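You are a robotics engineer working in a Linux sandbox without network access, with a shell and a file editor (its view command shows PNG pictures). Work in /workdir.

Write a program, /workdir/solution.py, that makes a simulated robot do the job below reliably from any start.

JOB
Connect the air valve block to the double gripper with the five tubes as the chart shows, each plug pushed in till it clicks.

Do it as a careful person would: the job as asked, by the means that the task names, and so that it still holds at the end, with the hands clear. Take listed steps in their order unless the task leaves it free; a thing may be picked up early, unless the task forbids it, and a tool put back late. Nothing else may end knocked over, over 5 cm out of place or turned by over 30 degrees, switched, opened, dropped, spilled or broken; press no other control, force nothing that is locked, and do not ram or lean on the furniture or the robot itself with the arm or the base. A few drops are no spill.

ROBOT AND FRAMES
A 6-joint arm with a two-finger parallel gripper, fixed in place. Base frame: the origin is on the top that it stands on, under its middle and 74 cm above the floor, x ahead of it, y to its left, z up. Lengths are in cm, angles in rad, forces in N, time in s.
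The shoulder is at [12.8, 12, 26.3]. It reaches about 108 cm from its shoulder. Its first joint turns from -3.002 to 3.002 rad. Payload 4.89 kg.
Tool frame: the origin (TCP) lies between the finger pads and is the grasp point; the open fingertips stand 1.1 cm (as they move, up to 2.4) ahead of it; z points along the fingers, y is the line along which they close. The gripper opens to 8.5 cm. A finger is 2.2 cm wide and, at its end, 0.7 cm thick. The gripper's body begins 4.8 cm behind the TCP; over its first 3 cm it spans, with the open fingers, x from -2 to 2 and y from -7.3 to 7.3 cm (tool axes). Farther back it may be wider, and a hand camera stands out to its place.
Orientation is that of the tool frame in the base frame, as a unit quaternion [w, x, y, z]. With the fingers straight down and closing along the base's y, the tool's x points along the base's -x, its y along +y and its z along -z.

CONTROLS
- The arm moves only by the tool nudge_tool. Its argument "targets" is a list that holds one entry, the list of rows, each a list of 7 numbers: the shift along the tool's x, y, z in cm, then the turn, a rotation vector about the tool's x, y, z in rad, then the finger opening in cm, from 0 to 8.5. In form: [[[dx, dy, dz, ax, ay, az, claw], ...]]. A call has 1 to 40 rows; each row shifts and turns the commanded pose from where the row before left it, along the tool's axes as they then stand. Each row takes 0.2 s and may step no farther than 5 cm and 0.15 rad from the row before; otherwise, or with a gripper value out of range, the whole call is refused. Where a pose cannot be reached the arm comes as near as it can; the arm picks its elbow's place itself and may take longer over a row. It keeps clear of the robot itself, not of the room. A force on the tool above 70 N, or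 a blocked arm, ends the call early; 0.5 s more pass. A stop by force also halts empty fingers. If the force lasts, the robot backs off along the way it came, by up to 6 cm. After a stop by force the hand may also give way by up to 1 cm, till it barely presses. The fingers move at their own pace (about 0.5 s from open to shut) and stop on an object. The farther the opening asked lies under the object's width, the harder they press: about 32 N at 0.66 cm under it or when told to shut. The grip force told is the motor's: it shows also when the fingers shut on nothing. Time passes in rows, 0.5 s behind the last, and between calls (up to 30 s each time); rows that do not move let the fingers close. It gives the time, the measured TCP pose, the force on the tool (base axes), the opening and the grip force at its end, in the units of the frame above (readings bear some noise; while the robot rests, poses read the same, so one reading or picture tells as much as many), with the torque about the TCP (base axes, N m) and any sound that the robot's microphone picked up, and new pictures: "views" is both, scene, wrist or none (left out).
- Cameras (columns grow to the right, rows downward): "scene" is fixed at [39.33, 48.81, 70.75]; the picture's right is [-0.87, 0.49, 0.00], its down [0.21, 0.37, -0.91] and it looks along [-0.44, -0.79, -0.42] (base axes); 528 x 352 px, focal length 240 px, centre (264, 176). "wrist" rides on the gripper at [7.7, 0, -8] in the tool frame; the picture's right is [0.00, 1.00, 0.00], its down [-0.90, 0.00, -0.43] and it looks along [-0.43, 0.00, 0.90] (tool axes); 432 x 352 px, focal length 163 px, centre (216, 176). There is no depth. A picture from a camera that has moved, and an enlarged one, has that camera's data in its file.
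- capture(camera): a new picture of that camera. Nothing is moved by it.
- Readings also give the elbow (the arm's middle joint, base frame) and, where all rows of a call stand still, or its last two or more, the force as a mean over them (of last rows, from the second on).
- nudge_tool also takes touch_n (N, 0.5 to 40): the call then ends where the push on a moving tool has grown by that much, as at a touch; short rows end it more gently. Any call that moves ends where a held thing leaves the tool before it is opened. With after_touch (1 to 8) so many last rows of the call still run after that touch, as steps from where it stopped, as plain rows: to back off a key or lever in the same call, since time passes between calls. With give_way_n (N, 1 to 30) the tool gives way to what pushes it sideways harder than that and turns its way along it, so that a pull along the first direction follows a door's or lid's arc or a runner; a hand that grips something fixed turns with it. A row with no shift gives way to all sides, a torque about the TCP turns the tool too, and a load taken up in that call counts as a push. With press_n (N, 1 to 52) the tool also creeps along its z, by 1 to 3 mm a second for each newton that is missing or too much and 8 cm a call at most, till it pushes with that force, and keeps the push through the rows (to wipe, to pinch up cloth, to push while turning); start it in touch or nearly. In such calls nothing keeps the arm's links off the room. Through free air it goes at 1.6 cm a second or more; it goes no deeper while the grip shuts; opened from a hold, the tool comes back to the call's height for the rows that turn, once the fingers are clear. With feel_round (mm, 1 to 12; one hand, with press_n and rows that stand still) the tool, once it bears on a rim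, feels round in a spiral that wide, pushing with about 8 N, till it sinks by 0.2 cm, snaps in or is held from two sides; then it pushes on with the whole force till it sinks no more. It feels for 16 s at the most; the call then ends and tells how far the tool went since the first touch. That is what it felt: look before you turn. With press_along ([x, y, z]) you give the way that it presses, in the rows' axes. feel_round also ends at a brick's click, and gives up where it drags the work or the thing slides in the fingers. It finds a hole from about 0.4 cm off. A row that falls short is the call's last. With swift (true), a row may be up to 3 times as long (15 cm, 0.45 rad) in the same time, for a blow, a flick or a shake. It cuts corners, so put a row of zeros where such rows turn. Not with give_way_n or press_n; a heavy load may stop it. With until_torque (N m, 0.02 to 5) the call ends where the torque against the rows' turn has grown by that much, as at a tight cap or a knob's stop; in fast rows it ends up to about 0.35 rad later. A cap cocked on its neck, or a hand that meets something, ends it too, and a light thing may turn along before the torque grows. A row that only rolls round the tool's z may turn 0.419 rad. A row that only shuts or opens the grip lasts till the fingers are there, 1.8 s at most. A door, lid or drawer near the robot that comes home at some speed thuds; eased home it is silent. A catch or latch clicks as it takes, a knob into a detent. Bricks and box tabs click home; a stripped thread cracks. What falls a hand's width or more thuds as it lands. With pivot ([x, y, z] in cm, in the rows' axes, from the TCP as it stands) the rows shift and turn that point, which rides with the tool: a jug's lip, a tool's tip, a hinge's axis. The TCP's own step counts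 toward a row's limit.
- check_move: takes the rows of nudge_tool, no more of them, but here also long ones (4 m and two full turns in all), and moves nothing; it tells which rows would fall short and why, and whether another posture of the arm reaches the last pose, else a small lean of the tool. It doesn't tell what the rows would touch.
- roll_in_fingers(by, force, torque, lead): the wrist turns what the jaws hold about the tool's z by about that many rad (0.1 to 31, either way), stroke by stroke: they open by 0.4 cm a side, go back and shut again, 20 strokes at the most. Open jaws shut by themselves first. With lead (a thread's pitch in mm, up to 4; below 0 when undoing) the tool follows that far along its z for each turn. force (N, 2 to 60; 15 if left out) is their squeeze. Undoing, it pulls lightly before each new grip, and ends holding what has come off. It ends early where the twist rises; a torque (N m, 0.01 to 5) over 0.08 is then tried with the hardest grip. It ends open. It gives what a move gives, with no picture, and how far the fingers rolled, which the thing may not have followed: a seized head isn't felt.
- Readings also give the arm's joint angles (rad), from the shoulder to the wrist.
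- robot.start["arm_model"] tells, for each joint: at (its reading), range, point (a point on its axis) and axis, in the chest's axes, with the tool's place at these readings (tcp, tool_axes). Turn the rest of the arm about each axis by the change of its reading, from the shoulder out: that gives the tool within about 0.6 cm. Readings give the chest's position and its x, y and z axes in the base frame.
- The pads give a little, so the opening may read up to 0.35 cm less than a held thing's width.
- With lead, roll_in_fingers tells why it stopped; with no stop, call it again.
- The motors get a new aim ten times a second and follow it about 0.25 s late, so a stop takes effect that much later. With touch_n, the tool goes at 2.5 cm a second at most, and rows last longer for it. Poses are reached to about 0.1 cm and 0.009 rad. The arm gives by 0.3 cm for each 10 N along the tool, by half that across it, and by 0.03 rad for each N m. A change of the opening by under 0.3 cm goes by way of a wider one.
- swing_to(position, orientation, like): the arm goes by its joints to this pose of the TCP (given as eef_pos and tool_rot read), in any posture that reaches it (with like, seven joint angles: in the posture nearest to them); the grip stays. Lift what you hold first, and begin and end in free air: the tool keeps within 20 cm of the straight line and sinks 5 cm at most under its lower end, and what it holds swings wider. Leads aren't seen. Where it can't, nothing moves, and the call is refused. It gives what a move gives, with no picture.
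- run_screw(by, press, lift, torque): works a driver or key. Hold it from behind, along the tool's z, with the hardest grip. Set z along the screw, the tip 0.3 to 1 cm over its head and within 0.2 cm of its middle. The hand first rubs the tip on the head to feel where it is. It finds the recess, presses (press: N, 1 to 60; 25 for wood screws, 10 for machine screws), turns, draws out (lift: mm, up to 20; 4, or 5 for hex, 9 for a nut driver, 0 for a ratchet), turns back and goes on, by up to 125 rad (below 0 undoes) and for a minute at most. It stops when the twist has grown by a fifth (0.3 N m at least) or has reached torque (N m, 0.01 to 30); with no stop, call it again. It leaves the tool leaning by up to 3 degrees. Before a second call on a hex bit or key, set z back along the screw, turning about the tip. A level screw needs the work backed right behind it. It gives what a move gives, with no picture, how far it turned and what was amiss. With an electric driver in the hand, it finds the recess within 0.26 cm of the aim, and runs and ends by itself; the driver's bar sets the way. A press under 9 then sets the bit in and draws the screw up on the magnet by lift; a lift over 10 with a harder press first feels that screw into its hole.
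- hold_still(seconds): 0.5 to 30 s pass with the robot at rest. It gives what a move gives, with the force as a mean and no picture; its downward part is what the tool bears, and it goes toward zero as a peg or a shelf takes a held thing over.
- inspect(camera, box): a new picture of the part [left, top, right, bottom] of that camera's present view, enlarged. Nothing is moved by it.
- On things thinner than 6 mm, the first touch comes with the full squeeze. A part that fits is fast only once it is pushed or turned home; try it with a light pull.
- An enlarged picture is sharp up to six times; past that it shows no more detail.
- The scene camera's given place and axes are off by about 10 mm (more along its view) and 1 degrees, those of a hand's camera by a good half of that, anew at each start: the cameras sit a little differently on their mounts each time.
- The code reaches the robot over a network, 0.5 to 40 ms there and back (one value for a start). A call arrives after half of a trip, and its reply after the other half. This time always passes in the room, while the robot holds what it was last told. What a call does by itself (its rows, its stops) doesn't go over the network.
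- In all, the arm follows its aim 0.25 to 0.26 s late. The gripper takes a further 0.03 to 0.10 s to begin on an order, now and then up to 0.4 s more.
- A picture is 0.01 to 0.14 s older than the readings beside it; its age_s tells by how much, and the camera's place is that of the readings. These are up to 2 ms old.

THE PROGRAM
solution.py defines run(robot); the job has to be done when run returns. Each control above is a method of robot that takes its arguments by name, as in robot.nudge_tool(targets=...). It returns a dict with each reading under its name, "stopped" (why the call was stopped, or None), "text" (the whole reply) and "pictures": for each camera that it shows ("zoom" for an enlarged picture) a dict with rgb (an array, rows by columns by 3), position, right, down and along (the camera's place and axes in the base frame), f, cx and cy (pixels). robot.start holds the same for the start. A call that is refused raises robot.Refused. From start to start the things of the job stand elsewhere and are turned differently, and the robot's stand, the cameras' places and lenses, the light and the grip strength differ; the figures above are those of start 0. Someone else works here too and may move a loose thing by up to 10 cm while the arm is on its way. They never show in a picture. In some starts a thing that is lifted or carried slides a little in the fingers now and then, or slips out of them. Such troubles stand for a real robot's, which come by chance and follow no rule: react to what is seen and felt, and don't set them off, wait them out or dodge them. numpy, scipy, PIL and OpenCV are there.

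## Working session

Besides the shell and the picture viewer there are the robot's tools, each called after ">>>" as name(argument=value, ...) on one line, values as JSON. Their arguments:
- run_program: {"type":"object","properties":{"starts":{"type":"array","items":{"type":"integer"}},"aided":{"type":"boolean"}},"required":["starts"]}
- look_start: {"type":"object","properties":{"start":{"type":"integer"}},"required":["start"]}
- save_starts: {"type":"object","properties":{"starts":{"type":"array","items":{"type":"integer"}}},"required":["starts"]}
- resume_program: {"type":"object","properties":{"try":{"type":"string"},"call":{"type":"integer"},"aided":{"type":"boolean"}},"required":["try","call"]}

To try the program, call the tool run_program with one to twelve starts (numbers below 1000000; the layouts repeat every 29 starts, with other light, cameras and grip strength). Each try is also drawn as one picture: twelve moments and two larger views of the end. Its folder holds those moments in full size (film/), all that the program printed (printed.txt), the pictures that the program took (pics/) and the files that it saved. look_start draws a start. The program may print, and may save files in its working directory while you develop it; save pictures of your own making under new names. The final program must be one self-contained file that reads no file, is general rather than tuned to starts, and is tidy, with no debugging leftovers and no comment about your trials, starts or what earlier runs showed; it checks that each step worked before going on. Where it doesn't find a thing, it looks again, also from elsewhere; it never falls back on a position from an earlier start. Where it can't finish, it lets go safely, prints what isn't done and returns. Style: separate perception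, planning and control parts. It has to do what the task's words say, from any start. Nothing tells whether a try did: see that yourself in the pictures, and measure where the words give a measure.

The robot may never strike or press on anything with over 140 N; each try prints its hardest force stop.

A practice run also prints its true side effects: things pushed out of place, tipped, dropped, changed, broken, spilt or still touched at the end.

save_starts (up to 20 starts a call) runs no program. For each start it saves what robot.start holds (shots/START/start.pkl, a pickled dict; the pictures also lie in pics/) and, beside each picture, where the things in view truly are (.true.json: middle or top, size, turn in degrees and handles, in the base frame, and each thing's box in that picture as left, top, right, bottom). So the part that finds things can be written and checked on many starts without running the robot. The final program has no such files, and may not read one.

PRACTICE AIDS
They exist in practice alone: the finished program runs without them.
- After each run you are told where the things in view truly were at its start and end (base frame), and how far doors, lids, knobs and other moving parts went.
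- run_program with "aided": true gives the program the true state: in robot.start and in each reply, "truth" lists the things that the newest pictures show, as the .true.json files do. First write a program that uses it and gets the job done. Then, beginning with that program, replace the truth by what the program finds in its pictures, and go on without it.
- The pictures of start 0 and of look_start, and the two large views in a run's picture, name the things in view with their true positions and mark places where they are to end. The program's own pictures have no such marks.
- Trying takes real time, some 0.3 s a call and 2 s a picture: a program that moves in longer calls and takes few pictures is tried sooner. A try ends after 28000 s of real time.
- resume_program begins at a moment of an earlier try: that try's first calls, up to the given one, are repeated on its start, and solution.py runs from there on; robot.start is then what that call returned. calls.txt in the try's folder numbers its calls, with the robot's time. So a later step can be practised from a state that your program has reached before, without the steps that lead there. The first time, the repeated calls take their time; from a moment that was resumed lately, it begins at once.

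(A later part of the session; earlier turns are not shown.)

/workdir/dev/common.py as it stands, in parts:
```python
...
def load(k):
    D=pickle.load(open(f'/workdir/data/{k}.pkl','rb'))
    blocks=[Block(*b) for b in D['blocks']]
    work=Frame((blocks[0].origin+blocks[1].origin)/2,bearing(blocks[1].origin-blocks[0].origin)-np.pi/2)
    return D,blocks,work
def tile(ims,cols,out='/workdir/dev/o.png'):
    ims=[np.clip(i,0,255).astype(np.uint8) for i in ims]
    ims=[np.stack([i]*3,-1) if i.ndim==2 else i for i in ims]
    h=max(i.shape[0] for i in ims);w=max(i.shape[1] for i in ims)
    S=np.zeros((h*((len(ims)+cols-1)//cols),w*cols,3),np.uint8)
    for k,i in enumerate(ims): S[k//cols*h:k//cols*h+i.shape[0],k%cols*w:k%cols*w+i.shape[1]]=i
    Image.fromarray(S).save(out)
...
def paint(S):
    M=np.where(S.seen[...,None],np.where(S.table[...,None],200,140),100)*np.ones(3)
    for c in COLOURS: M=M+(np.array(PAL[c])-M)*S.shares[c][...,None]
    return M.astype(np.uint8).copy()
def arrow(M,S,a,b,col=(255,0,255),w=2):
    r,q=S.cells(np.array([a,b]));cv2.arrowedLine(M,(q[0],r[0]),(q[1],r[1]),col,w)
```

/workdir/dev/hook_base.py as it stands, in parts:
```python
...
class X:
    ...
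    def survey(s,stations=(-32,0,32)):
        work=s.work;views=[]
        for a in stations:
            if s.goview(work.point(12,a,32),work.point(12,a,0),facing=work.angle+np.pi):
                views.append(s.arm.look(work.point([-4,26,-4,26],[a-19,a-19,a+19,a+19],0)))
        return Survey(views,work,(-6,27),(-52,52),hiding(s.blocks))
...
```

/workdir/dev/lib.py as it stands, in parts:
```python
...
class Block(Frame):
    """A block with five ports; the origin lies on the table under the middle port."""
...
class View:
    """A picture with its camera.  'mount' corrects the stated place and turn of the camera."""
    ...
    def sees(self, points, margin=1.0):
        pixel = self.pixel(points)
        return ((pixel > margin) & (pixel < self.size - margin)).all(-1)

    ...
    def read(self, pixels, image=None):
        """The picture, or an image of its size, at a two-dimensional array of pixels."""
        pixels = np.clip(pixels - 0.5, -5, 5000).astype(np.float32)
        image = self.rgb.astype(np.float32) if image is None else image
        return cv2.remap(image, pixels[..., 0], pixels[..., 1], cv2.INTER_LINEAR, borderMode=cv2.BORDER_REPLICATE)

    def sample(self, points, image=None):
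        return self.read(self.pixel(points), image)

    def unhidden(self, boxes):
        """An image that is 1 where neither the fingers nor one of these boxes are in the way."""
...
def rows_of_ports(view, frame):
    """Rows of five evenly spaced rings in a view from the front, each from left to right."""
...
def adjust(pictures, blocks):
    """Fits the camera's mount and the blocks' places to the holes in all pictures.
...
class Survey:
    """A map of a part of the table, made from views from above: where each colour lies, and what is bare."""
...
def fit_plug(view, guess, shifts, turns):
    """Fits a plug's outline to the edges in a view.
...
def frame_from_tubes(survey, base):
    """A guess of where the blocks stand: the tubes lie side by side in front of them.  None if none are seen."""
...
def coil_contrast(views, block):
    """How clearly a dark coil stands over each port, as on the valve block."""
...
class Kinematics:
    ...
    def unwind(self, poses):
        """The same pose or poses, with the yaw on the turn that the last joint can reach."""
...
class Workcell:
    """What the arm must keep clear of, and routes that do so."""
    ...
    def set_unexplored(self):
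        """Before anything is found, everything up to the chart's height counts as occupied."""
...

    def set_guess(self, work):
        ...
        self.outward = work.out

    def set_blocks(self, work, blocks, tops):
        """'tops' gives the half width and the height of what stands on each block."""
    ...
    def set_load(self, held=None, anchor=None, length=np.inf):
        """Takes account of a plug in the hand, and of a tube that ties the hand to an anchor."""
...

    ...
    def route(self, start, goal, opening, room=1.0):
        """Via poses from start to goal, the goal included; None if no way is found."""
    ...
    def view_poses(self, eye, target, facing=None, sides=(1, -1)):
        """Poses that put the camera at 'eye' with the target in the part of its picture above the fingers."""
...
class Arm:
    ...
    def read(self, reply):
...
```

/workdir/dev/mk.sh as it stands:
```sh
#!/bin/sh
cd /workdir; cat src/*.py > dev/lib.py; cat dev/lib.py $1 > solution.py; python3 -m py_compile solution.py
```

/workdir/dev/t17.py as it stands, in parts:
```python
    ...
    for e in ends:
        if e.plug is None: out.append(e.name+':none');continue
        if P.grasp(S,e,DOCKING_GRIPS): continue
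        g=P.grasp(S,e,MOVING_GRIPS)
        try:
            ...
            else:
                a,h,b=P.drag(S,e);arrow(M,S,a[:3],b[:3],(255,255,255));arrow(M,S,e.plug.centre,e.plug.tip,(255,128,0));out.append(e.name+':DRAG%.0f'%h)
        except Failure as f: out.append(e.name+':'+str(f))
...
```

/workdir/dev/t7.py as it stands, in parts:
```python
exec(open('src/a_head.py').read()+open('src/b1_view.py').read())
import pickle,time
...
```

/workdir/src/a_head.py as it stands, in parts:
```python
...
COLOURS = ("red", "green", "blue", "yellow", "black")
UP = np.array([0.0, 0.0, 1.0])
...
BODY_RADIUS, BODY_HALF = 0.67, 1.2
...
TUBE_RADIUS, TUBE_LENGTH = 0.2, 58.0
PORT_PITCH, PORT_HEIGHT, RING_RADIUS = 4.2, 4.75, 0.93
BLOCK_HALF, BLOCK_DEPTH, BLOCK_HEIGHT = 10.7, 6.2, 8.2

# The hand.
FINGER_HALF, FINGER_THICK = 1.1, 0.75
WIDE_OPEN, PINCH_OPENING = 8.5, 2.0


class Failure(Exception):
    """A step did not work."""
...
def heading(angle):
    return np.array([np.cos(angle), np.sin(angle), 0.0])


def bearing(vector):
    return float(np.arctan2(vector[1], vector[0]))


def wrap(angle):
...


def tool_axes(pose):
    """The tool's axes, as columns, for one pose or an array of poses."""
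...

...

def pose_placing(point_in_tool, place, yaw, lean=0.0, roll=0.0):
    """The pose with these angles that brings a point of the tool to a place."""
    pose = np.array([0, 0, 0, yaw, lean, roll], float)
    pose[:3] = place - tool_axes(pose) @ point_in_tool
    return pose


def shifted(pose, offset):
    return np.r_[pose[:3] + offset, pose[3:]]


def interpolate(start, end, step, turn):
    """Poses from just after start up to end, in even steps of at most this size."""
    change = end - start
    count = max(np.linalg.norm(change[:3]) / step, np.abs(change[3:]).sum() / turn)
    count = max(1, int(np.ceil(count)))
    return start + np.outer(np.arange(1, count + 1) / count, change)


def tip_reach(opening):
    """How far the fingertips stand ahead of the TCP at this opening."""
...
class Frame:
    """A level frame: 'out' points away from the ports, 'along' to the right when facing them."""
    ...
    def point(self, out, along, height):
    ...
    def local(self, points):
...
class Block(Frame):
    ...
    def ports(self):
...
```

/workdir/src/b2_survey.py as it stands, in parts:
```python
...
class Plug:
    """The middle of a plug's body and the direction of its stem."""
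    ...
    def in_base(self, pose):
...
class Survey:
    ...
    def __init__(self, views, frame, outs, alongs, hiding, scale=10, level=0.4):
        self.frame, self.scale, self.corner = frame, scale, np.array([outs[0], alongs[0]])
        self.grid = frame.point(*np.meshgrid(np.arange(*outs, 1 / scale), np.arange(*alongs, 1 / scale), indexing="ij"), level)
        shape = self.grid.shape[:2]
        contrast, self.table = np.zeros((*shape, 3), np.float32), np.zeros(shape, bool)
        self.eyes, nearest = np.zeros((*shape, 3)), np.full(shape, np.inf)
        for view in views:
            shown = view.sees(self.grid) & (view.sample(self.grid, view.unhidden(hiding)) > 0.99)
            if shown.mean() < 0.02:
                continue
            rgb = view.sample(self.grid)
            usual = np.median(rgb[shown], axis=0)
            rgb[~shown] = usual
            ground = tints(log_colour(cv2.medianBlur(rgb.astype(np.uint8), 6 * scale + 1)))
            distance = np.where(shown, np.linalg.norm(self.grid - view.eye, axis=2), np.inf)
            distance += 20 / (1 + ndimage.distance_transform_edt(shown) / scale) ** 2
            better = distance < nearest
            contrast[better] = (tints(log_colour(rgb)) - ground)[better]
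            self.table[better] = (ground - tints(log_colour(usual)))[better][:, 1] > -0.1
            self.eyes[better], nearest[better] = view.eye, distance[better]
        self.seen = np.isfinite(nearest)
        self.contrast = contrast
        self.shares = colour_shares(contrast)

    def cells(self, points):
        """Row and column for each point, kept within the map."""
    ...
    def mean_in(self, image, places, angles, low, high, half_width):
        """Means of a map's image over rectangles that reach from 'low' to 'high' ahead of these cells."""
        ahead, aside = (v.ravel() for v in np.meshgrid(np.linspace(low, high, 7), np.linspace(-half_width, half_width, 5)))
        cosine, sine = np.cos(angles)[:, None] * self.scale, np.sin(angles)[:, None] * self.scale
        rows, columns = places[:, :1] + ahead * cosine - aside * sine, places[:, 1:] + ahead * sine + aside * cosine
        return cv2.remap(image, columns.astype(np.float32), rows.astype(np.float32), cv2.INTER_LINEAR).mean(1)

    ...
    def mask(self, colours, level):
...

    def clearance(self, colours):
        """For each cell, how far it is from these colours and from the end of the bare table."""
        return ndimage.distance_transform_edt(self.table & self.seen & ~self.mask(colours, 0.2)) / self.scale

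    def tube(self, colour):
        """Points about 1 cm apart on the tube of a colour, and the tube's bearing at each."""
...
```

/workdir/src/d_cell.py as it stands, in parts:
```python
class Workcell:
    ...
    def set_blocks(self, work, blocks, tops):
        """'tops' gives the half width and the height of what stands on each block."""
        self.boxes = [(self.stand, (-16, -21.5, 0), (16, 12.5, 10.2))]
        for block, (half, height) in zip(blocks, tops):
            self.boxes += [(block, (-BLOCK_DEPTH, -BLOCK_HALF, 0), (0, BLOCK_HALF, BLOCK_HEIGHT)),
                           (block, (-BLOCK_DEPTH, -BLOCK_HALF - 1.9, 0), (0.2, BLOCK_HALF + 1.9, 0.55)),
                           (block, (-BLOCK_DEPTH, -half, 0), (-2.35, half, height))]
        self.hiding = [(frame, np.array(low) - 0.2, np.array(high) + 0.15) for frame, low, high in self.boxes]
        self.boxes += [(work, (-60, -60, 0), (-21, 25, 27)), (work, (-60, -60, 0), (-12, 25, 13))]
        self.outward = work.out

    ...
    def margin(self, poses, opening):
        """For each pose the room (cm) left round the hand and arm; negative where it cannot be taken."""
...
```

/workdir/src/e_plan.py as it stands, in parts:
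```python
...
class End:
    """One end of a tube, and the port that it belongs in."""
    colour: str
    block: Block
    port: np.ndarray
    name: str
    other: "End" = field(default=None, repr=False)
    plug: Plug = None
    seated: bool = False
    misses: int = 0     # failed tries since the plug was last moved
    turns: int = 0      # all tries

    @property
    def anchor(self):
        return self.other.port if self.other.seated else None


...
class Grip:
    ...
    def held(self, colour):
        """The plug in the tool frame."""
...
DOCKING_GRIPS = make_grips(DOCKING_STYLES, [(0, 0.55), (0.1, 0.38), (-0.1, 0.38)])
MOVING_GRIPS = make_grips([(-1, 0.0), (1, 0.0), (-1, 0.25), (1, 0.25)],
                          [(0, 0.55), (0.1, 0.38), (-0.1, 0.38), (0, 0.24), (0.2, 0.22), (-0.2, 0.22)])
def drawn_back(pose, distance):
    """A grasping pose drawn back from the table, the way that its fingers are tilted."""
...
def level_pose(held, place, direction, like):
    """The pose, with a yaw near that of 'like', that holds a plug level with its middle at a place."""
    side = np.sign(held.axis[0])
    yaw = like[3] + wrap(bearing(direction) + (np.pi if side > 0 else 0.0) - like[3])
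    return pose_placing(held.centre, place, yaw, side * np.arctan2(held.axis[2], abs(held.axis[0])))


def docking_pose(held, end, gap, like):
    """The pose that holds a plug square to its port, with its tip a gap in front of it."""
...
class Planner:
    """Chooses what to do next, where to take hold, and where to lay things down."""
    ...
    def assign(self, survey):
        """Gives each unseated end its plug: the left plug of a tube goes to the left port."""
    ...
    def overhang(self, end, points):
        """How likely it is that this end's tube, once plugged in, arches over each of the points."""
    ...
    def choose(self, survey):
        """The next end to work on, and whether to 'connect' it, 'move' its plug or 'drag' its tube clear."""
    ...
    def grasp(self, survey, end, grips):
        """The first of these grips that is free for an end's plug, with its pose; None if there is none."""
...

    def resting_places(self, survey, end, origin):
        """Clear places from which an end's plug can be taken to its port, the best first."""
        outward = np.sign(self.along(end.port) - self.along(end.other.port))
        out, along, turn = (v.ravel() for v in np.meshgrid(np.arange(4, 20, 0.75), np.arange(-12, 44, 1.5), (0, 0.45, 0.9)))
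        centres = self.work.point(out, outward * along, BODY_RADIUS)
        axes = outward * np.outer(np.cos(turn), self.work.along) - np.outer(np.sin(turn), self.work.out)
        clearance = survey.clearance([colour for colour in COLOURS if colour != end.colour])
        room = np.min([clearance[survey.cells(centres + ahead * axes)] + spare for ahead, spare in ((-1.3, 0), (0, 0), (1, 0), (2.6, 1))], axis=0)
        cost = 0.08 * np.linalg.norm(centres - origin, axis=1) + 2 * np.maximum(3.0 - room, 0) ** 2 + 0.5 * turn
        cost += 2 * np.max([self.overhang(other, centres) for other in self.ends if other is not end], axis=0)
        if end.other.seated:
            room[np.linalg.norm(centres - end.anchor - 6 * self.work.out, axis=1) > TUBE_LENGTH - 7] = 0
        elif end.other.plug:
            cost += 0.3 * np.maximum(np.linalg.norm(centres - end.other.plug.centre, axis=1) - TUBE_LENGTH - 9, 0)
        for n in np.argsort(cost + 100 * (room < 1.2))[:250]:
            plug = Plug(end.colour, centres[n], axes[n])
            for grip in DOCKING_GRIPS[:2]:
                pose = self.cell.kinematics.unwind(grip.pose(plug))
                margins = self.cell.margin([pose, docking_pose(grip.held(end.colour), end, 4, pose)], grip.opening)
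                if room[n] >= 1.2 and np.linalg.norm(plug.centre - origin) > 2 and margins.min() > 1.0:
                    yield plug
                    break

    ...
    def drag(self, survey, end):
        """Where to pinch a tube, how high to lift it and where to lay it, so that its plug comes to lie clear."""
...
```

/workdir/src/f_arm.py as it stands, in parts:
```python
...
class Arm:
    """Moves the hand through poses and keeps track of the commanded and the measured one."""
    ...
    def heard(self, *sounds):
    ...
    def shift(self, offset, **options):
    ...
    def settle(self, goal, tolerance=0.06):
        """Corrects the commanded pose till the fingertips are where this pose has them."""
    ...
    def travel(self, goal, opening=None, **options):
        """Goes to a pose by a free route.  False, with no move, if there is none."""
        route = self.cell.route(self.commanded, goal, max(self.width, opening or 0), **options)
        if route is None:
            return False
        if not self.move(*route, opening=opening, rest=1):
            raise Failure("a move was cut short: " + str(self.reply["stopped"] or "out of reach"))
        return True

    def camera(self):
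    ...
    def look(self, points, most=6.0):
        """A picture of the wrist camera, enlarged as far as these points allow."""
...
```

```bash
cd /workdir && python3 - <<'E'
s=open('src/a_head.py').read()
a=s.index("def pose_placing");b=s.index("def shifted")
s=s[:a]+'''def pose_placing(point_in_tool, place, yaw, lean=0.0, roll=0.0):
    """The pose, or array of poses, with these angles that brings a point of the tool to a place."""
    pose = np.stack(np.broadcast_arrays(0.0, 0.0, 0.0, yaw, lean, roll), -1)
    pose[..., :3] = place - np.einsum("...ij,...j->...i", tool_axes(pose), point_in_tool)
    return pose


'''+s[b:]
s=s.replace("    return np.r_[pose[:3] + offset, pose[3:]]","    return np.concatenate([pose[..., :3] + offset, pose[..., 3:]], -1)")
s=s.replace("    return np.array([np.cos(angle), np.sin(angle), 0.0])","    return np.stack([np.cos(angle), np.sin(angle), np.zeros_like(angle, float)], -1)")
s=s.replace("    return float(np.arctan2(vector[1], vector[0]))","    return np.arctan2(np.asarray(vector)[..., 1], np.asarray(vector)[..., 0])")
s=s.replace('''def interpolate(''','''def combinations(*choices):
    """Flat arrays that together run through all combinations of these choices."""
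    return [values.ravel() for values in np.meshgrid(*choices)]


def interpolate(''')
open('src/a_head.py','w').write(s)

s=open('src/b2_survey.py').read()
s=s.replace("(v.ravel() for v in np.meshgrid(np.linspace(low, high, 7), np.linspace(-half_width, half_width, 5)))","combinations(np.linspace(low, high, 7), np.linspace(-half_width, half_width, 5))")
open('src/b2_survey.py','w').write(s)

s=open('src/d_cell.py').read()
s=s.replace("self.boxes += [(work, (-60, -60, 0), (-21, 25, 27)), (work, (-60, -60, 0), (-12, 25, 13))]","self.boxes += [(work, (-60, -60, 0), (front, 20, height)) for front, height in ((-20, 27), (-16, 20), (-11, 12))]")
open('src/d_cell.py','w').write(s)

s=open('src/e_plan.py').read()
a=s.index("    def resting_places")
s=s[:a]+'''    def lying_cost(self, survey, end, centres, axes):
        """How badly an end's plug would lie at each of these places; 100 or more where it must not lie."""
        clearance = survey.clearance([colour for colour in COLOURS if colour != end.colour])
        room = np.min([clearance[survey.cells(centres + ahead * axes)] + spare
                       for ahead, spare in ((-1.3, 0), (0, 0), (1, 0), (2.6, 1))], axis=0)
        cost = 2 * np.maximum(3.0 - room, 0) ** 2 + 100 * (survey.inland[survey.cells(centres)] < 3)
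        cost += 2 * np.max([self.overhang(other, centres) for other in self.ends if other is not end], axis=0)
        if end.other.seated:
            cost += 100 * (np.linalg.norm(centres - end.anchor - 6 * self.work.out, axis=1) > TUBE_LENGTH - 7)
        elif end.other.plug:
            cost += 0.3 * np.maximum(np.linalg.norm(centres - end.other.plug.centre, axis=1) - TUBE_LENGTH - 7, 0)
        return cost

    def laying_pose(self, survey, end, held, pose):
        """Where to lay down the plug that the hand holds at this pose, so that it can be taken to its port."""
        outward = np.sign(self.along(end.port) - self.along(end.other.port))
        out, along, turn = combinations(np.arange(4, 20, 0.75), np.arange(-12, 44, 1.5), (0, 0.45, 0.9))
        centres = self.work.point(out, outward * along, BODY_RADIUS)
        axes = heading(self.work.angle + outward * (np.pi / 2 + turn))
        way = np.linalg.norm((centres - held.in_base(pose).centre)[:, :2], axis=1)
        cost = self.lying_cost(survey, end, centres, axes) + 0.08 * way + 0.5 * turn + 5 * (way < 2)
        best = np.argsort(cost)[:600]
        places = Plug(end.colour, centres[best], axes[best])
        usable = np.zeros(len(best), bool)
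        for grip in DOCKING_GRIPS[:2]:
            poses = self.cell.kinematics.unwind(grip.pose(places))
            docks = docking_pose(grip.held(end.colour), end, 4, poses)
            usable |= np.minimum(self.cell.margin(poses, grip.opening), self.cell.margin(docks, grip.opening)) > 1.0
        goals = level_pose(held, places.centre, places.axis, pose)
        free = np.minimum(self.cell.margin(goals, 2.6), self.cell.margin(shifted(goals, 4 * UP), 2.6)) > 0.5
        cost = cost[best] + 20 * ~usable + 100 * ~free
        if cost.min() >= 100:
            raise Failure(f"there is no place to lay the plug for {end.name}")
        return goals[cost.argmin()]

    def pinch(self, survey, end):
        """A pose that pinches the tube near an end, and the way from there to that end."""
        points, bearings = survey.tube(end.colour)
        far_end = end.other.plug.centre if end.other.plug else end.other.port
        if len(points) < 10:
            raise Failure(f"the {end.colour} tube is not seen")
        from_far_end = np.linalg.norm(points - far_end, axis=1)
        tail = end.plug.centre if end.plug else points[np.argsort(from_far_end)[-3]]
        length = np.linalg.norm(points - tail, axis=1)
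        lying = (from_far_end > 18) | (length < 10) | (not end.other.seated)
        n, skew, flip, lean = combinations(np.flatnonzero(lying & (length > 3.5) & (length < 35)),
                                           (0, 0.3, -0.3, 0.6, -0.6), (0, np.pi), (0, 0.15, -0.15, 0.3, -0.3))
        yaw = bearings[n] + skew + flip
        clearance = survey.clearance([colour for colour in COLOURS if colour != end.colour], edges=False)
        room = np.min([clearance[survey.cells(points[n] + ahead * heading(yaw) + aside * heading(yaw + np.pi / 2))]
                       for ahead in (-0.8, 0, 0.8) for aside in np.linspace(-1.4, 1.4, 7)], axis=0)
        cost = 0.15 * length[n] + 2 * np.abs(skew) + 3 * np.abs(lean) + 8 * np.maximum(0.6 - room, 0)
        cost += 3 * np.any([np.linalg.norm(points[n] - tried, axis=1) < 2 for tried in [tail, *end.pinched]], axis=0)
        corner = np.column_stack([-np.clip(4 * lean, -0.7, 0.7), 0 * lean, np.full(len(n), tip_reach(0))])
        lowest = 0.07 + (FINGER_HALF - np.abs(corner[:, 0])) * np.abs(np.sin(lean))
        poses = self.cell.kinematics.unwind(pose_placing(corner, points[n] + np.outer(lowest - TUBE_RADIUS, UP), yaw, lean))
        room = np.min([self.cell.margin(shifted(poses, height * UP), PINCH_OPENING) for height in (0, 4)], axis=0)
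        cost += 2 * np.maximum(0.8 - room, 0) + 100 * (room < 0.05)
        if not np.any(cost < 100):
            raise Failure(f"the {end.colour} tube cannot be reached")
        best = cost.argmin()
        return poses[best], points[n[best]], (tail - points[n[best]]) * [1, 1, 0]

    def drag_goal(self, survey, end, pose, point, lever):
        """Where to lay a pinched tube, so that the plug at the end of the lever comes to lie clear."""
        outward = np.sign(self.along(end.port) - self.along(end.other.port))
        length = np.linalg.norm(lever)
        out, along, away = combinations(np.arange(6, 19.5, 1.0), np.arange(-6, 10, 1.5), (0, 0.2))
        turn = np.clip(wrap(self.work.angle + outward * (np.pi / 2 - away) - bearing(lever)), -0.9, 0.9)
        places = self.work.point(out, self.along(point) + outward * along, TUBE_RADIUS)
        axes = heading(bearing(lever) + turn)
        way = np.linalg.norm(places - point, axis=1)
        cost = self.lying_cost(survey, end, places + min(length, 8) * axes, axes) * min(1.0, 8 / length) ** 2
        cost += 0.08 * way + 0.1 * length * np.abs(along) / 8 + 5 * (way < 4) + np.maximum(min(7 + 0.5 * length, 17) - out, 0)
        goals = pose_placing((point - pose[:3]) @ tool_axes(pose), places + 0.3 * UP, pose[3] + turn, pose[4])
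        cost += 100 * (np.minimum(self.cell.margin(goals, PINCH_OPENING), self.cell.margin(shifted(goals, 6 * UP), PINCH_OPENING)) < 0.5)
        if end.other.seated:
            cost += 100 * (np.linalg.norm(places - end.anchor, axis=1) > TUBE_LENGTH - length - 2)
        if cost.min() >= 100:
            raise Failure(f"there is no way to draw the {end.colour} tube clear")
        return goals[cost.argmin()]
'''
s=s.replace("    turns: int = 0      # all tries\n","    turns: int = 0      # all tries\n    pinched: list = field(default_factory=list)     # where the tube has been pinched\n")
s=s.replace("    yaw = like[3] + wrap(bearing(direction) + (np.pi if side > 0 else 0.0) - like[3])","    yaw = like[..., 3] + wrap(bearing(direction) + (np.pi if side > 0 else 0.0) - like[..., 3])")
open('src/e_plan.py','w').write(s)

s=open('src/b2_survey.py').read()
s=s.replace('''    def clearance(self, colours):
        """For each cell, how far it is from these colours and from the end of the bare table."""
        return ndimage.distance_transform_edt(self.table & self.seen & ~self.mask(colours, 0.2)) / self.scale
''','''    def clearance(self, colours):
        """For each cell, how far it is from these colours."""
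        return ndimage.distance_transform_edt(~self.mask(colours, 0.2)) / self.scale
''')
s=s.replace('''        self.seen = np.isfinite(nearest)
''','''        self.seen = np.isfinite(nearest)
        self.inland = ndimage.distance_transform_edt(table & self.seen) / scale
''').replace("contrast, self.table = np.zeros","contrast, table = np.zeros").replace("self.table[better]","table[better]")
open('src/b2_survey.py','w').write(s)
s=open('src/e_plan.py').read()
s=s.replace(", edges=False","")
open('src/e_plan.py','w').write(s)
s=open('dev/common.py').read()
s=s.replace("S.table[...,None]","S.inland[...,None]>0")
open('dev/common.py','w').write(s)
s=open('dev/t17.py').read()
s=s.replace("a,h,b=P.drag(S,e);arrow(M,S,a[:3],b[:3],(255,255,255));arrow(M,S,e.plug.centre,e.plug.tip,(255,128,0));out.append(e.name+':DRAG%.0f'%h)","a,p,l=P.pinch(S,e);b=P.drag_goal(S,e,a,p,l);arrow(M,S,p,b[:3],(255,255,255));arrow(M,S,p,p+l,(255,128,0),1);out.append(e.name+':DRAG%.0f(%.2f,%.1f)'%(np.linalg.norm(l),a[4],cell.margin(a,2)[0]))")
s=s.replace("if e.plug is None: out.append(e.name+':none');continue\n        if P.grasp(S,e,DOCKING_GRIPS): continue\n        g=P.grasp(S,e,MOVING_GRIPS)","if e.plug and P.grasp(S,e,DOCKING_GRIPS): continue\n        g=e.plug and P.grasp(S,e,MOVING_GRIPS)")
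open('dev/t17.py','w').write(s)
E
sh dev/mk.sh; python3 dev/t17.py
```

```text
0 6.1 green0:m(0.1,0.38) yellow0:DRAG18(0.00,1.1) black1:m(0.0,0.55) -> yellow0 drag
1 6.0 blue1:DRAG25(0.00,1.0) green0:DRAG29(-0.30,0.9) black1:DRAG7(-0.15,0.7) -> green0 drag
2 4.7 yellow0:m(0.1,0.38) black1:m(0.0,0.55) -> yellow0 move
3 5.2 black0:m(0.0,0.55) black1:m(-0.2,0.22) -> black0 move
4 4.5 green1:m(0.1,0.38) black1:m(0.0,0.55) -> yellow0 connect
5 5.0 green0:DRAG25(0.15,0.5) black1:m(0.2,0.22) -> green0 drag
6 5.3 green1:DRAG19(-0.15,0.3) black1:m(0.1,0.38) -> green1 drag
7 5.9 green1:DRAG5(0.00,1.1) yellow0:DRAG7(-0.30,0.7) black1:m(0.0,0.24) -> yellow0 drag
8 6.6 yellow0:DRAG5(-0.30,0.9) black0:m(0.1,0.38) black1:DRAG20(0.15,0.7) -> yellow0 drag
9 7.1 green1:m(0.0,0.55) yellow0:DRAG26(-0.15,0.3) yellow1:m(0.0,0.55) black1:m(0.1,0.38) -> yellow0 drag
10 4.8 black0:m(0.0,0.55) black1:m(0.0,0.55) -> black0 move
11 5.0 red0:DRAG17(0.00,4.3) black0:m(0.2,0.22) -> red0 drag
12 3.8 black1:m(0.1,0.38) -> yellow0 connect
13 7.3 blue1:DRAG17(0.15,0.8) red0:DRAG6(-0.30,0.1) yellow0:DRAG15(0.15,0.1) yellow1:the yellow tube cannot be reached -> yellow0 drag
14 4.8 black0:m(0.1,0.38) black1:DRAG22(-0.15,0.9) -> black1 drag
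15 4.5 black1:DRAG23(0.15,0.8) -> black1 drag
16 4.8 blue1:DRAG17(-0.15,0.1) yellow0:m(0.0,0.24) black1:m(0.0,0.55) -> blue1 drag
17 5.5 green1:m(0.2,0.22) yellow0:DRAG21(-0.15,0.6) -> yellow0 drag
18 6.3 blue1:there is no way to draw the blue tube clear yellow0:DRAG20(0.30,1.1) black0:m(-0.1,0.38) black1:m(0.0,0.55) -> blue1 drag
19 5.6 blue1:m(0.1,0.38) yellow0:DRAG7(-0.30,0.5) -> yellow0 drag
```

```bash
cd /workdir && python3 - <<'E'
s=open('src/e_plan.py').read()
s=s.replace("(length > 3.5) & (length < 35)","(length > 3.5) & (length < 48)")
s=s.replace('''        out, along, away = combinations(np.arange(6, 19.5, 1.0), np.arange(-6, 10, 1.5), (0, 0.2))
        turn = np.clip(wrap(self.work.angle + outward * (np.pi / 2 - away) - bearing(lever)), -0.9, 0.9)
''','''        out, along, share = combinations(np.arange(6, 19.5, 1.0), np.arange(-6, 10, 1.5), (1, 0.5, 0))
        turn = share * np.clip(wrap(self.work.angle + outward * (np.pi / 2 - 0.15) - bearing(lever)), -0.8, 0.8)
''').replace("cost += 0.08 * way + 0.1 * length","cost += 0.08 * way + 1 - share + 0.1 * length")
open('src/e_plan.py','w').write(s)
s=open('src/f_arm.py').read()
s=s.replace('''        route = self.cell.route(self.commanded, goal, max(self.width, opening or 0), **options)
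        if route is None:
            return False
        if not self.move(*route, opening=opening, rest=1):
            raise Failure("a move was cut short: " + str(self.reply["stopped"] or "out of reach"))
        return True
''','''        route = self.cell.route(self.commanded, goal, max(self.width, opening or 0))
        if route is None:
            return False
        if not self.move(*route, opening=opening, rest=1, **options):
            raise Failure("a move was cut short: " + str(self.reply["stopped"] or "out of reach"))
        return True

    def go(self, goal, opening=None, **options):
        if not self.travel(goal, opening, **options):
            raise Failure("there is no free way for the arm")

    def aim(self, eye, target, **options):
        """Brings the camera to 'eye', looking at a target.  False if that cannot be done."""
        return any(self.travel(pose, WIDE_OPEN) for pose in self.cell.view_poses(eye, target, **options))

    def lower(self, goal, force=7.0):
        """Comes down gently to a pose.  Returns how far above it the hand has met something."""
        self.move(goal, step=0.4, rest=1, touch_n=force)
        return self.position[2] - goal[2]

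    def feel_for_hole(self, direction, width):
        """Presses lightly along a direction of the tool and feels round in a spiral of this width."""
        self.read(self.robot.nudge_tool(targets=[[[0, 0, 0, 0, 0, 0, self.opening]] * 3], press_n=9,
                                        press_along=direction.tolist(), feel_round=10 * width))
        self.commanded = self.pose.copy()
''')
open('src/f_arm.py','w').write(s)
E
cat > src/g_job.py <<'E'


def frame_between(left, right):
    return Frame((left.origin + right.origin) / 2, bearing(right.origin - left.origin) - np.pi / 2)


class Scout:
    """Takes the camera to where it can see what is asked for."""

    def __init__(self, arm):
        self.arm, self.cell = arm, arm.cell
        self.work = None
        self.stations = [-32, 0, 32]

    def look_from_above(self, frame, out, along, height, reach):
        """A view of the table round a place, this far in 'out' and 'along'; None if the camera cannot get there."""
        target = frame.point(out, along, 0)
        for offset, turn in itertools.product(((0, 0), (5, 0), (5, -8 * np.sign(along))), (np.pi, np.pi / 2, -np.pi / 2)):
            if self.arm.aim(frame.point(out + offset[0], along + offset[1], height), target, facing=frame.angle + turn):
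                return self.arm.look(frame.point(*combinations(out + np.array([-1, 1]) * reach[0], along + np.array([-1, 1]) * reach[1]), 0))
        return None

    def find_tubes(self):
        """Turns the hand on the spot till it sees the tubes.  Returns a guess of the work's frame."""
        arm, base, views = self.arm, self.cell.kinematics.base, []
        self.cell.set_unexplored()
        place = arm.position + max(44 - arm.position[2], 0) * UP
        around = Frame(place * [1, 1, 0], 0.0)
        inward = -np.sign(wrap(bearing(place - base) + 0.6))
        for turn in np.array([1, -1, 0, 0.5, -0.5, 2]) * inward * np.pi / 2:
            facing = bearing(place - base) + turn
            if arm.travel(self.cell.kinematics.unwind([*place, facing + np.pi, 0, 0])):
                views += [arm.look(place + 30 * heading(facing + side) + np.outer([-25, -75], UP), 1.8) for side in (-0.6, 0.6)]
                guess = frame_from_tubes(Survey(views, around, (-75, 75), (-75, 75), [], scale=5), base)
                if guess:
                    views = [self.look_from_above(guess, 11, along, 48, (22, 28)) for along in (-18, 18)]
                    return frame_from_tubes(Survey(filter(None, views), guess, (-25, 45), (-60, 60), [], scale=6), base) or guess
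        raise Failure("the tubes are not found")

    def find_blocks(self, guess):
        """The two blocks from left to right, roughly placed, and the views that show them."""
        self.cell.set_guess(guess)
        blocks, views = [], []
        for along, out, height in (-15, 27, 25), (15, 27, 25), (0, 30, 28), (-28, 24, 27), (28, 24, 27), (-12, 22, 28), (12, 22, 28):
            if self.arm.aim(guess.point(out, 0.7 * along, height), guess.point(0, along, PORT_HEIGHT), sides=(-1, 1)):
                views.append(self.arm.look(guess.point(0, [along - 19, along + 19], PORT_HEIGHT + 2)))
                for block in map(block_at, rows_of_ports(views[-1], guess)):
                    if all(np.linalg.norm(block.origin - known.origin) > 1.5 * BLOCK_HALF for known in blocks):
                        blocks.append(block)
            if len(blocks) == 2:
                return sorted(blocks, key=lambda block: block.origin @ guess.along), views
        raise Failure("the two blocks are not found")

    def measure_blocks(self, blocks):
        """Measures the blocks' places, and the camera's mount, from several sides."""
        self.cell.set_blocks(frame_between(*blocks), blocks, [ANY_TOP, ANY_TOP])
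        pictures = []
        for offset in (0, 0, 0), (2, -3, 2), (3, 3, -1):
            for n, side, eye in (0, 1, (14, 7, 19)), (1, 1, (13, -8, 17)), (1, -1, (17, 4, 19)), (0, -1, (12, -3, 15)):
                block = blocks[n]
                if self.arm.aim(block.point(*np.add(eye, offset)), block.point(0, 0, PORT_HEIGHT), sides=(side,)):
                    pictures.append(self.arm.look(block.point(0, *combinations((-11.5, 11.5), (2, 9)))).picture)
            fitted, mount, errors = adjust(pictures, blocks)
            if sum(len(misfit) >= 8 and misfit.max() < 0.07 for misfit in errors) >= 4:
                self.arm.mount = mount
                return fitted
        raise Failure("the ports cannot be measured")

    def read_chart(self):
        """The colours of the valve block's ports and of the gripper's ports, once two views agree on them."""
        readings = []
        for eye, target in (-15, -18), (-8, -18), (-22, -18), (10, 15), (0, 15), (-25, -40), (-15, -40):
            if self.arm.aim(self.work.point(14, eye, 34), self.work.point(-25, target, 13)):
                view = self.arm.look(self.work.point(-25, *combinations((target - 28, target + 28), (-5, 27))))
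                reading = read_chart(view, self.work)
                if reading and reading in readings:
                    return reading
                readings.append(reading)
        raise Failure("the chart cannot be read")

    def explore(self):
        """Finds the blocks and reads the chart.  Returns the tubes' ends."""
        rough, views = self.find_blocks(self.find_tubes())
        blocks = self.measure_blocks(rough)
        self.work = frame_between(*blocks)
        views = [View(view.picture, self.arm.mount) for view in views]
        valves, gripper = sorted(blocks, key=lambda block: -coil_contrast(views, block))
        self.cell.set_blocks(self.work, [valves, gripper], [VALVES_TOP, GRIPPER_TOP])
        valve_colours, gripper_colours = self.read_chart()
        ends = []
        for colour in COLOURS:
            first, second = valve_colours.index(colour), gripper_colours.index(colour)
            pair = (End(colour, valves, valves.ports()[first], f"port {first + 1} of the valve block"),
                    End(colour, gripper, gripper.ports()[second], f"port {second + 1} of the gripper"))
            pair[0].other, pair[1].other = pair[1], pair[0]
            ends += pair
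        return ends

    def survey(self):
        """Maps the table in front of the blocks, beginning on the side where the hand is."""
        self.stations.sort(reverse=bool(self.work.local(self.arm.position)[1] > 0))
        views = [self.look_from_above(self.work, 11, along, 32, (15, 19)) for along in self.stations]
        return Survey(filter(None, views), self.work, (-6, 27), (-54, 54), self.cell.hiding)

    def look_closely(self, end):
        """Measures an end's plug from nearby.  Returns a map of what lies round it."""
        out, along, _ = self.work.local(end.plug.centre)
        view = self.look_from_above(self.work, out, along, 20, (6, 7))
        if view is None:
            raise Failure(f"the {end.colour} plug cannot be looked at")
        survey = Survey([view], self.work, (out - 7, out + 7), (along - 7, along + 7), self.cell.hiding, scale=14)
        plugs = survey.plugs(end.colour)
        if not plugs:
            raise Failure(f"the {end.colour} plug is not where it was seen")
        plug = min(plugs, key=lambda plug: np.linalg.norm(plug.centre - end.plug.centre))
        end.plug, support = fit_plug(view, plug, [0.35 * plug.axis, 0.3 * plug.across], [0.2 * plug.across])
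        if support < 0.3:
            raise Failure(f"the {end.colour} plug is not clearly seen")
        return survey


class Fitter:
    """Takes plugs and tubes in hand, lays them down and pushes plugs home."""

    def __init__(self, arm, scout, planner):
        self.arm, self.cell, self.scout, self.planner = arm, arm.cell, scout, planner

    def holds_plug(self):
        return self.arm.opening == 0 and abs(self.arm.width - 2 * BODY_RADIUS) < 0.3

    def let_go(self, opening=2.4, height=5.0):
        """Opens the fingers a little and draws them out, back along their length and then up."""
        arm = self.arm
        self.cell.set_load()
        arm.grip(opening)
        back = shifted(arm.commanded, -2.5 * arm.axes[:, 2])
        arm.move(back, drawn_back(back, height), step=1.5)

    def close_on(self, pose, opening, above):
        """Comes down on a thing that lies on the table and shuts the fingers."""
        arm = self.arm
        arm.go(drawn_back(pose, 7), opening)
        if arm.lower(drawn_back(pose, above)) < 0.5:
            arm.settle(drawn_back(pose, above))
            if arm.lower(drawn_back(arm.commanded, -above)) < 0.3:
                arm.settle(pose)
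                arm.grip(0)
                return
        arm.move(drawn_back(arm.commanded, 6), step=1.5)
        raise Failure("the fingers have met something on the way down")

    def take(self, end, grips):
        """Takes an end's plug and lifts it.  Returns the plug in the tool frame."""
        choice = self.planner.grasp(self.scout.look_closely(end), end, grips)
        if choice is None:
            raise Failure(f"the {end.colour} plug does not lie free")
        grip, pose = choice
        self.close_on(pose, grip.opening, 1.8)
        if not self.holds_plug():
            self.let_go(grip.opening)
            raise Failure(f"the fingers have not shut on the {end.colour} plug")
        held = grip.held(end.colour)
        self.cell.set_load(held, end.anchor, TUBE_LENGTH + 3)
        return held

    def carry(self, goal, height):
        """Lifts what the fingers hold to a height, then takes it to a pose."""
        arm, options = self.arm, {"touch_n": 14}
        rise = height + tip_reach(0) - arm.commanded[2]
        if rise > 0 and not arm.move(drawn_back(arm.commanded, rise), rest=1, **options):
            raise Failure("lifting was cut short: " + str(arm.reply["stopped"]))
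        arm.go(goal, **options)

    def put_down(self, goal):
        """Lays what the fingers hold on the table at a pose, and lets go."""
        arm = self.arm
        self.cell.set_load()
        arm.lower(shifted(goal, 0.1 * UP), 5)
        self.let_go()

    def lay_aside(self, end, held, survey):
        goal = self.planner.laying_pose(survey, end, held, self.arm.commanded)
        self.carry(shifted(goal, 6 * UP), 6)
        self.put_down(goal)

    def move(self, end, survey):
        """Lays an end's plug where it can be taken to its port."""
        self.lay_aside(end, self.take(end, MOVING_GRIPS), survey)

    def drag(self, end, survey):
        """Draws a plug that cannot be taken into the open, by its tube."""
        pose, point, lever = self.planner.pinch(survey, end)
        end.pinched.append(point)
        goal = self.planner.drag_goal(survey, end, pose, point, lever)
        self.close_on(pose, PINCH_OPENING, 1.8)
        if not 0.1 < self.arm.width < 1.0:
            self.let_go(PINCH_OPENING)
            raise Failure(f"the fingers have not shut on the {end.colour} tube")
        height = min(3 + 0.2 * np.linalg.norm(lever), 6)
        self.carry(shifted(goal, height * UP), height)
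        self.put_down(goal)

    def connect(self, end, survey):
        """Takes an end's plug to its port and pushes it home."""
        held = self.take(end, DOCKING_GRIPS)
        self.carry(shifted(docking_pose(held, end, 3, self.arm.commanded), 4 * UP), 8)
        self.cell.set_load()
        if self.push_home(end, held):
            end.seated = True
            self.let_go(2.5)
        else:
            self.arm.move(docking_pose(held, end, 3, self.arm.commanded), step=0.5)
            self.lay_aside(end, held, survey)
            raise Failure(f"the plug has not clicked into {end.name}")

    def gap(self, end, held):
        """How far the tip of the held plug is in front of its port."""
        return (held.in_base(self.arm.pose).tip - end.port) @ end.block.out

    def push_home(self, end, held):
        """Pushes the held plug into its port.  True once it has clicked and stands a light pull."""
        arm, out = self.arm, end.block.out
        ready = docking_pose(held, end, 0.7, arm.commanded)
        if not arm.move(docking_pose(held, end, 2.5, arm.commanded), ready, step=0.8, rest=2, touch_n=8):
            return False
        arm.settle(ready, 0.04)
        slack = arm.force @ out
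        arm.shift(-1.5 * out, step=0.15, rest=2, touch_n=12)
        if self.gap(end, held) > -0.45:
            arm.feel_for_hole(held.axis, 0.6)
        clicked = arm.heard("snap", "click")
        while not clicked and self.holds_plug() and arm.force @ out - slack < 28 and self.gap(end, held) > -2.6:
            arm.shift(-0.25 * out, rest=2)
            clicked = arm.heard("snap", "click")
        return clicked and self.stands_pull(end, held, slack)

    def stands_pull(self, end, held, slack):
        """Pulls lightly at a plug in its port, then eases off.  True if it has stayed."""
        arm, out, seated = self.arm, end.block.out, self.gap(end, held)
        while self.gap(end, held) < seated + 0.6:
            pull = slack - arm.force @ out
            if pull > 6.5:
                arm.shift(-pull / ARM_STIFFNESS * out, rest=1)
                return True
            arm.shift(max(8 - pull, 3) / ARM_STIFFNESS * out, rest=3)
        return False


class Job:
    """Works through the ends, one step after each survey of the table."""

    MOST_STEPS = 45

    def __init__(self, robot):
        self.arm = Arm(robot, Workcell(robot.start))
        self.scout = Scout(self.arm)
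        self.ends = []

    def work(self):
        self.ends = self.scout.explore()
        planner = Planner(self.arm.cell, self.scout.work, self.ends)
        fitter = Fitter(self.arm, self.scout, planner)
        for _ in range(self.MOST_STEPS):
            survey = self.scout.survey()
            if all(end.seated for end in self.ends):
                return
            planner.assign(survey)
            end, step = planner.choose(survey)
            end.turns += 1
            try:
                getattr(fitter, step)(end, survey)
                end.misses = 0
            except Failure as failure:
                print(f"Trying again: {failure}.")
                end.misses += 1
                if self.arm.opening == 0:
                    fitter.let_go()


def run(robot):
    job = Job(robot)
    try:
        job.work()
    except Failure as failure:
        print(f"Stopped: {failure}.")
E
python3 - <<'E'
s=open('/workdir/src/a_head.py').read()
s=s.replace("BLOCK_HALF, BLOCK_DEPTH, BLOCK_HEIGHT = 10.7, 6.2, 8.2\n","BLOCK_HALF, BLOCK_DEPTH, BLOCK_HEIGHT = 10.7, 6.2, 8.2\nVALVES_TOP, GRIPPER_TOP, ANY_TOP = (10, 14.5), (8, 22), (10, 22)     # half width and height of what stands on a block\n")
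s=s.replace("WIDE_OPEN, PINCH_OPENING = 8.5, 2.0\n","WIDE_OPEN, PINCH_OPENING = 8.5, 2.0\nARM_STIFFNESS = 40.0    # N for each cm that the commanded pose lies beyond a contact\n")
open('/workdir/src/a_head.py','w').write(s)
E
cat > dev/trace.py <<'E'


# ---- development tracing
import functools,pickle,time,traceback
np.set_printoptions(precision=2,suppress=True,linewidth=200)
G={'calls':0,'pics':0}
def _fmt(v):
    w=G.get('work')
    if isinstance(v,End): return '%s%d'%(v.colour,v.name.endswith('gripper'))+(' @%s %.2f'%(w.local(v.plug.centre)[:2],wrap(bearing(v.plug.axis)-w.angle)) if v.plug and not v.seated else '')
    if isinstance(v,Grip): return 'G(%d %.2f %.1f %.2f %.1f)'%(v.side,v.rake,v.roll,v.depth,v.opening)
    if isinstance(v,np.ndarray) and v.shape==(6,) and w: return str(np.r_[w.local(v[:3]),v[3]-w.angle,v[4:]])
    if isinstance(v,(tuple,list)) and len(v)<5: return ' '.join(_fmt(x) for x in v)
    if isinstance(v,(Survey,Plug,View,list)): return ''
    if isinstance(v,float): return '%.2f'%v
    return str(v)
def _wrap(cls,name,args=True,state=False):
    f=getattr(cls,name)
    @functools.wraps(f)
    def g(self,*a,**k):
        r=f(self,*a,**k);arm=G['arm']
        print('[%d %.0fs] %s %s -> %s'%(G['calls'],arm.reply['clock'],name,_fmt(a) if args else '',_fmt(r)),('w %.2f F %s'%(arm.width,arm.force@G['work'].axes) if state else ''),flush=True)
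        return r
    setattr(cls,name,g)
class _Robot:
    def __init__(s,r): s.r=r;s.start=r.start;s.Refused=r.Refused
    def __getattr__(s,n):
        def f(**k):
            G['calls']+=1;r=getattr(s.r,n)(**k);G['pics']+=len(r.get('pictures') or {})
            if n=='nudge_tool':
                h=[l for l in r['text'].splitlines() if l.startswith('heard')]
                if r['stopped'] or h: print('     [%d]'%G['calls'],str(r['stopped'])[:90] if r['stopped'] else '',*h)
            return r
        return f
_ai=Arm.__init__
def _ainit(s,*a): _ai(s,*a);G['arm']=s
Arm.__init__=_ainit
_pi=Planner.__init__
def _pinit(s,*a): _pi(s,*a);G['work']=s.work;G['planner']=s
Planner.__init__=_pinit
_si=Survey.__init__
def _sinit(s,views,*a,**k): s.views=list(views);_si(s,s.views,*a,**k)
Survey.__init__=_sinit
_ch=Planner.choose
def _choose(s,survey):
    G['n']=G.get('n',0)+1;st=G['arm'].robot.start
    pickle.dump(dict(pics=[v.picture for v in survey.views],mount=G['arm'].mount,planner=s,call=G['calls'],pose=G['arm'].commanded),open('s%02d.pkl'%G['n'],'wb'))
    r=_ch(s,survey);print('== step',G['n'],'[%d %.0fs]'%(G['calls'],G['arm'].reply['clock']),_fmt(r),'| unseen',[_fmt(e) for e in s.ends if not e.seated and not e.plug],flush=True);return r
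Planner.choose=_choose
_pg=Planner.grasp
def _grasp(s,survey,*a):
    r=_pg(s,survey,*a)
    if survey.scale>10: print('   grasp',_fmt(a[0]),_fmt(r))
    return r
Planner.grasp=_grasp
for c,n,a,st in ((Scout,'find_tubes',0,0),(Scout,'measure_blocks',0,0),(Scout,'read_chart',0,0),(Planner,'pinch',0,0),(Planner,'drag_goal',0,0),(Planner,'laying_pose',0,0),(Fitter,'close_on',0,1),(Fitter,'stands_pull',0,1),(Fitter,'push_home',0,1),(Arm,'feel_for_hole',0,1)): _wrap(c,n,a,st)
_gap=Fitter.gap
def _g(s,*a):
    r=_gap(s,*a);t='(%.2f %.0fN)'%(r,s.arm.force@a[0].block.out)
    if G.get('last')!=t: print(t,end='')
    G['last']=t;return r
Fitter.gap=_g
_run=run
def run(robot):
    t=time.time()
    try: _run(_Robot(robot))
    except Exception: traceback.print_exc()
    p=G.get('planner');print('END seated',p and sum(e.seated for e in p.ends),'steps',G.get('n'),'calls',G['calls'],'pics',G['pics'],'clock',G['arm'].reply['clock'],'real %.0f'%(time.time()-t))
E
sh dev/mk.sh dev/trace.py
```

```text
(no output)
```

>>> run_program(starts=[4], aided=true)

```text
start 4: the program ran to its end; ended at 83 s after 31 calls; force stops 0; side effects: none; picture: runs/013_start4/film.png
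truly, at the start (base frame, cm): blue air tube middle [46.1, -46.6, 0.4]; blue tube plug middle [45.6, -16.2, 0.7], turned 8.0 degrees; red air tube middle [45.9, -36.0, 0.4]; red tube plug middle [45.3, -66.6, 0.7], turned -179.0 degrees; red tube plug middle [47.1, -5.4, 0.7], turned 2.0 degrees; green air tube middle [41.6, -43.8, 0.3]; green tube plug middle [41.7, -13.1, 0.7], turned 0.0 degrees; yellow air tube middle [45.8, -33.8, 0.3]; yellow tube plug middle [49.1, -64.3, 0.7], turned 3.0 degrees; yellow tube plug middle [42.0, -3.3, 0.7], turned -174.0 degrees; black air tube middle [34.9, -42.3, 0.3]; black tube plug middle [33.6, -11.6, 0.7], turned 3.0 degrees
truly, at the end (base frame, cm): blue air tube middle [46.1, -46.6, 0.4]; blue tube plug middle [45.6, -16.2, 0.7], turned 8.0 degrees; red air tube middle [45.9, -36.0, 0.4]; red tube plug middle [47.1, -5.4, 0.7], turned 2.0 degrees; green air tube middle [41.6, -43.8, 0.3]; green tube plug middle [41.7, -13.1, 0.7], turned 0.0 degrees; yellow air tube middle [45.8, -33.8, 0.3]; yellow tube plug middle [42.0, -3.3, 0.7], turned -174.0 degrees; black air tube middle [34.9, -42.3, 0.3]; black tube plug middle [33.6, -11.6, 0.7], turned 3.0 degrees
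[7 11s] find_tubes  -> Frame(origin=array([ 32.93, -38.17,   0.  ]), angle=np.float64(0.05147020310694517)) 
[20 45s] measure_blocks  -> Block(origin=array([ 29.47, -59.03,   0.  ]), angle=np.float64(0.005545514849155777), port_height=np.float64(4.768616654607047)) Block(origin=array([ 29.43, -29.02,   0.  ]), angle=np.float64(0.004015582507531193), port_height=np.float64(4.768616654607047)) 
[25 70s] read_chart  ->   
Traceback (most recent call last):
  File "solution.py", line 1461, in run
    try: _run(_Robot(robot))
         ~~~~^^^^^^^^^^^^^^^
  File "solution.py", line 1394, in run
    job.work()
    ~~~~~~~~^^
  File "solution.py", line 1379, in work
    end, step = planner.choose(survey)
                ~~~~~~~~~~~~~~^^^^^^^^
  File "solution.py", line 1442, in _choose
    pickle.dump(dict(pics=[v.picture for v in survey.views],mount=G['arm'].mount,planner=s,call=G['calls'],pose=G['arm'].commanded),open('s%02d.pkl'%G['n'],'wb'))
    ~~~~~~~~~~~^^^^^^^^^^^^^^^^^^^^^^^^^^^^^^^^^^^^^^^^^^^^^^^^^^^^^^^^^^^^^^^^^^^^^^^^^^^^^^^^^^^^^^^^^^^^^^^^^^^^^^^^^^^^^^^^^^^^^^^^^^^^^^^^^^^^^^^^^^^^^^^^^^^
_pickle.PicklingError: Can't pickle <class '<run_path>.Planner'>: import of module '<run_path>' failed
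END seated 0 steps 1 calls 31 pics 15 clock 83.1 real 80
```

```bash
cd /workdir && python3 - <<'E'
s=open('dev/trace.py').read()
s=s.replace("planner=s,call","ends=[dict(colour=e.colour,block=(e.block.origin,e.block.angle,e.block.port_height),port=e.port,name=e.name,seated=e.seated,misses=e.misses,turns=e.turns,pinched=e.pinched) for e in s.ends],start={k:v for k,v in st.items() if k!='truth'},call")
s=s.replace("    if isinstance(v,float): return","    if isinstance(v,Frame): return '%s %.3f'%(v.origin[:2],v.angle)\n    if isinstance(v,float): return")
open('dev/trace.py','w').write(s)
s=open('dev/common.py').read()
s+='''
def step(run,n):
    D=pickle.load(open(glob.glob(f'/workdir/runs/{run}/**/s%02d.pkl'%n,recursive=True)[0],'rb'));E=D['ends']
    blocks=[Block(*E[0]['block']),Block(*E[1]['block'])];work=frame_between(*blocks);cell=Workcell(D['start']);cell.set_blocks(work,blocks,[VALVES_TOP,GRIPPER_TOP])
    ends=[End(e['colour'],blocks[i%2],e['port'],e['name'],seated=e['seated'],misses=e['misses'],turns=e['turns'],pinched=e['pinched']) for i,e in enumerate(E)]
    for i,e in enumerate(ends): e.other=ends[i^1]
    V=[View(p,D['mount']) for p in D['pics']];S=Survey(V,work,(-6,27),(-54,54),cell.hiding);P=Planner(cell,work,ends)
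    return D,V,S,P
def ortho(V,work,sc=7,outs=(-6,30)):
    g=work.point(*np.meshgrid(np.arange(*outs,1/sc),np.arange(-54,54,1/sc),indexing='ij'),.4);im=np.zeros((*g.shape[:2],3));near=np.full(g.shape[:2],1e9)
    for v in V:
        d=np.where(v.sees(g)&(v.sample(g,v.unhidden([]))>.99),np.linalg.norm(g-v.eye,axis=2),1e10);b=d<near;im[b]=v.sample(g)[b];near[b]=d[b]
    return im.astype(np.uint8)
'''
open('dev/common.py','w').write(s)
E
cat > dev/steps.py <<'E'
from common import *
run=sys.argv[1];ns=[int(a) for a in sys.argv[2:]] or range(1,len(glob.glob(f'/workdir/runs/{run}/**/s[0-9]*.pkl',recursive=True))+1)
ims=[]
for n in ns:
    D=pickle.load(open(glob.glob(f'/workdir/runs/{run}/**/s%02d.pkl'%n,recursive=True)[0],'rb'));E=D['ends']
    work=frame_between(Block(*E[0]['block']),Block(*E[1]['block']));im=ortho([View(p,D['mount']) for p in D['pics']],work,7 if len(ns)>4 else 13)
    cv2.putText(im,str(n),(5,20),0,.7,(255,0,255),2);ims.append(im)
tile(ims,2 if len(ns)>4 else 1)
E
sh dev/mk.sh dev/trace.py
```

```text
(no output)
```

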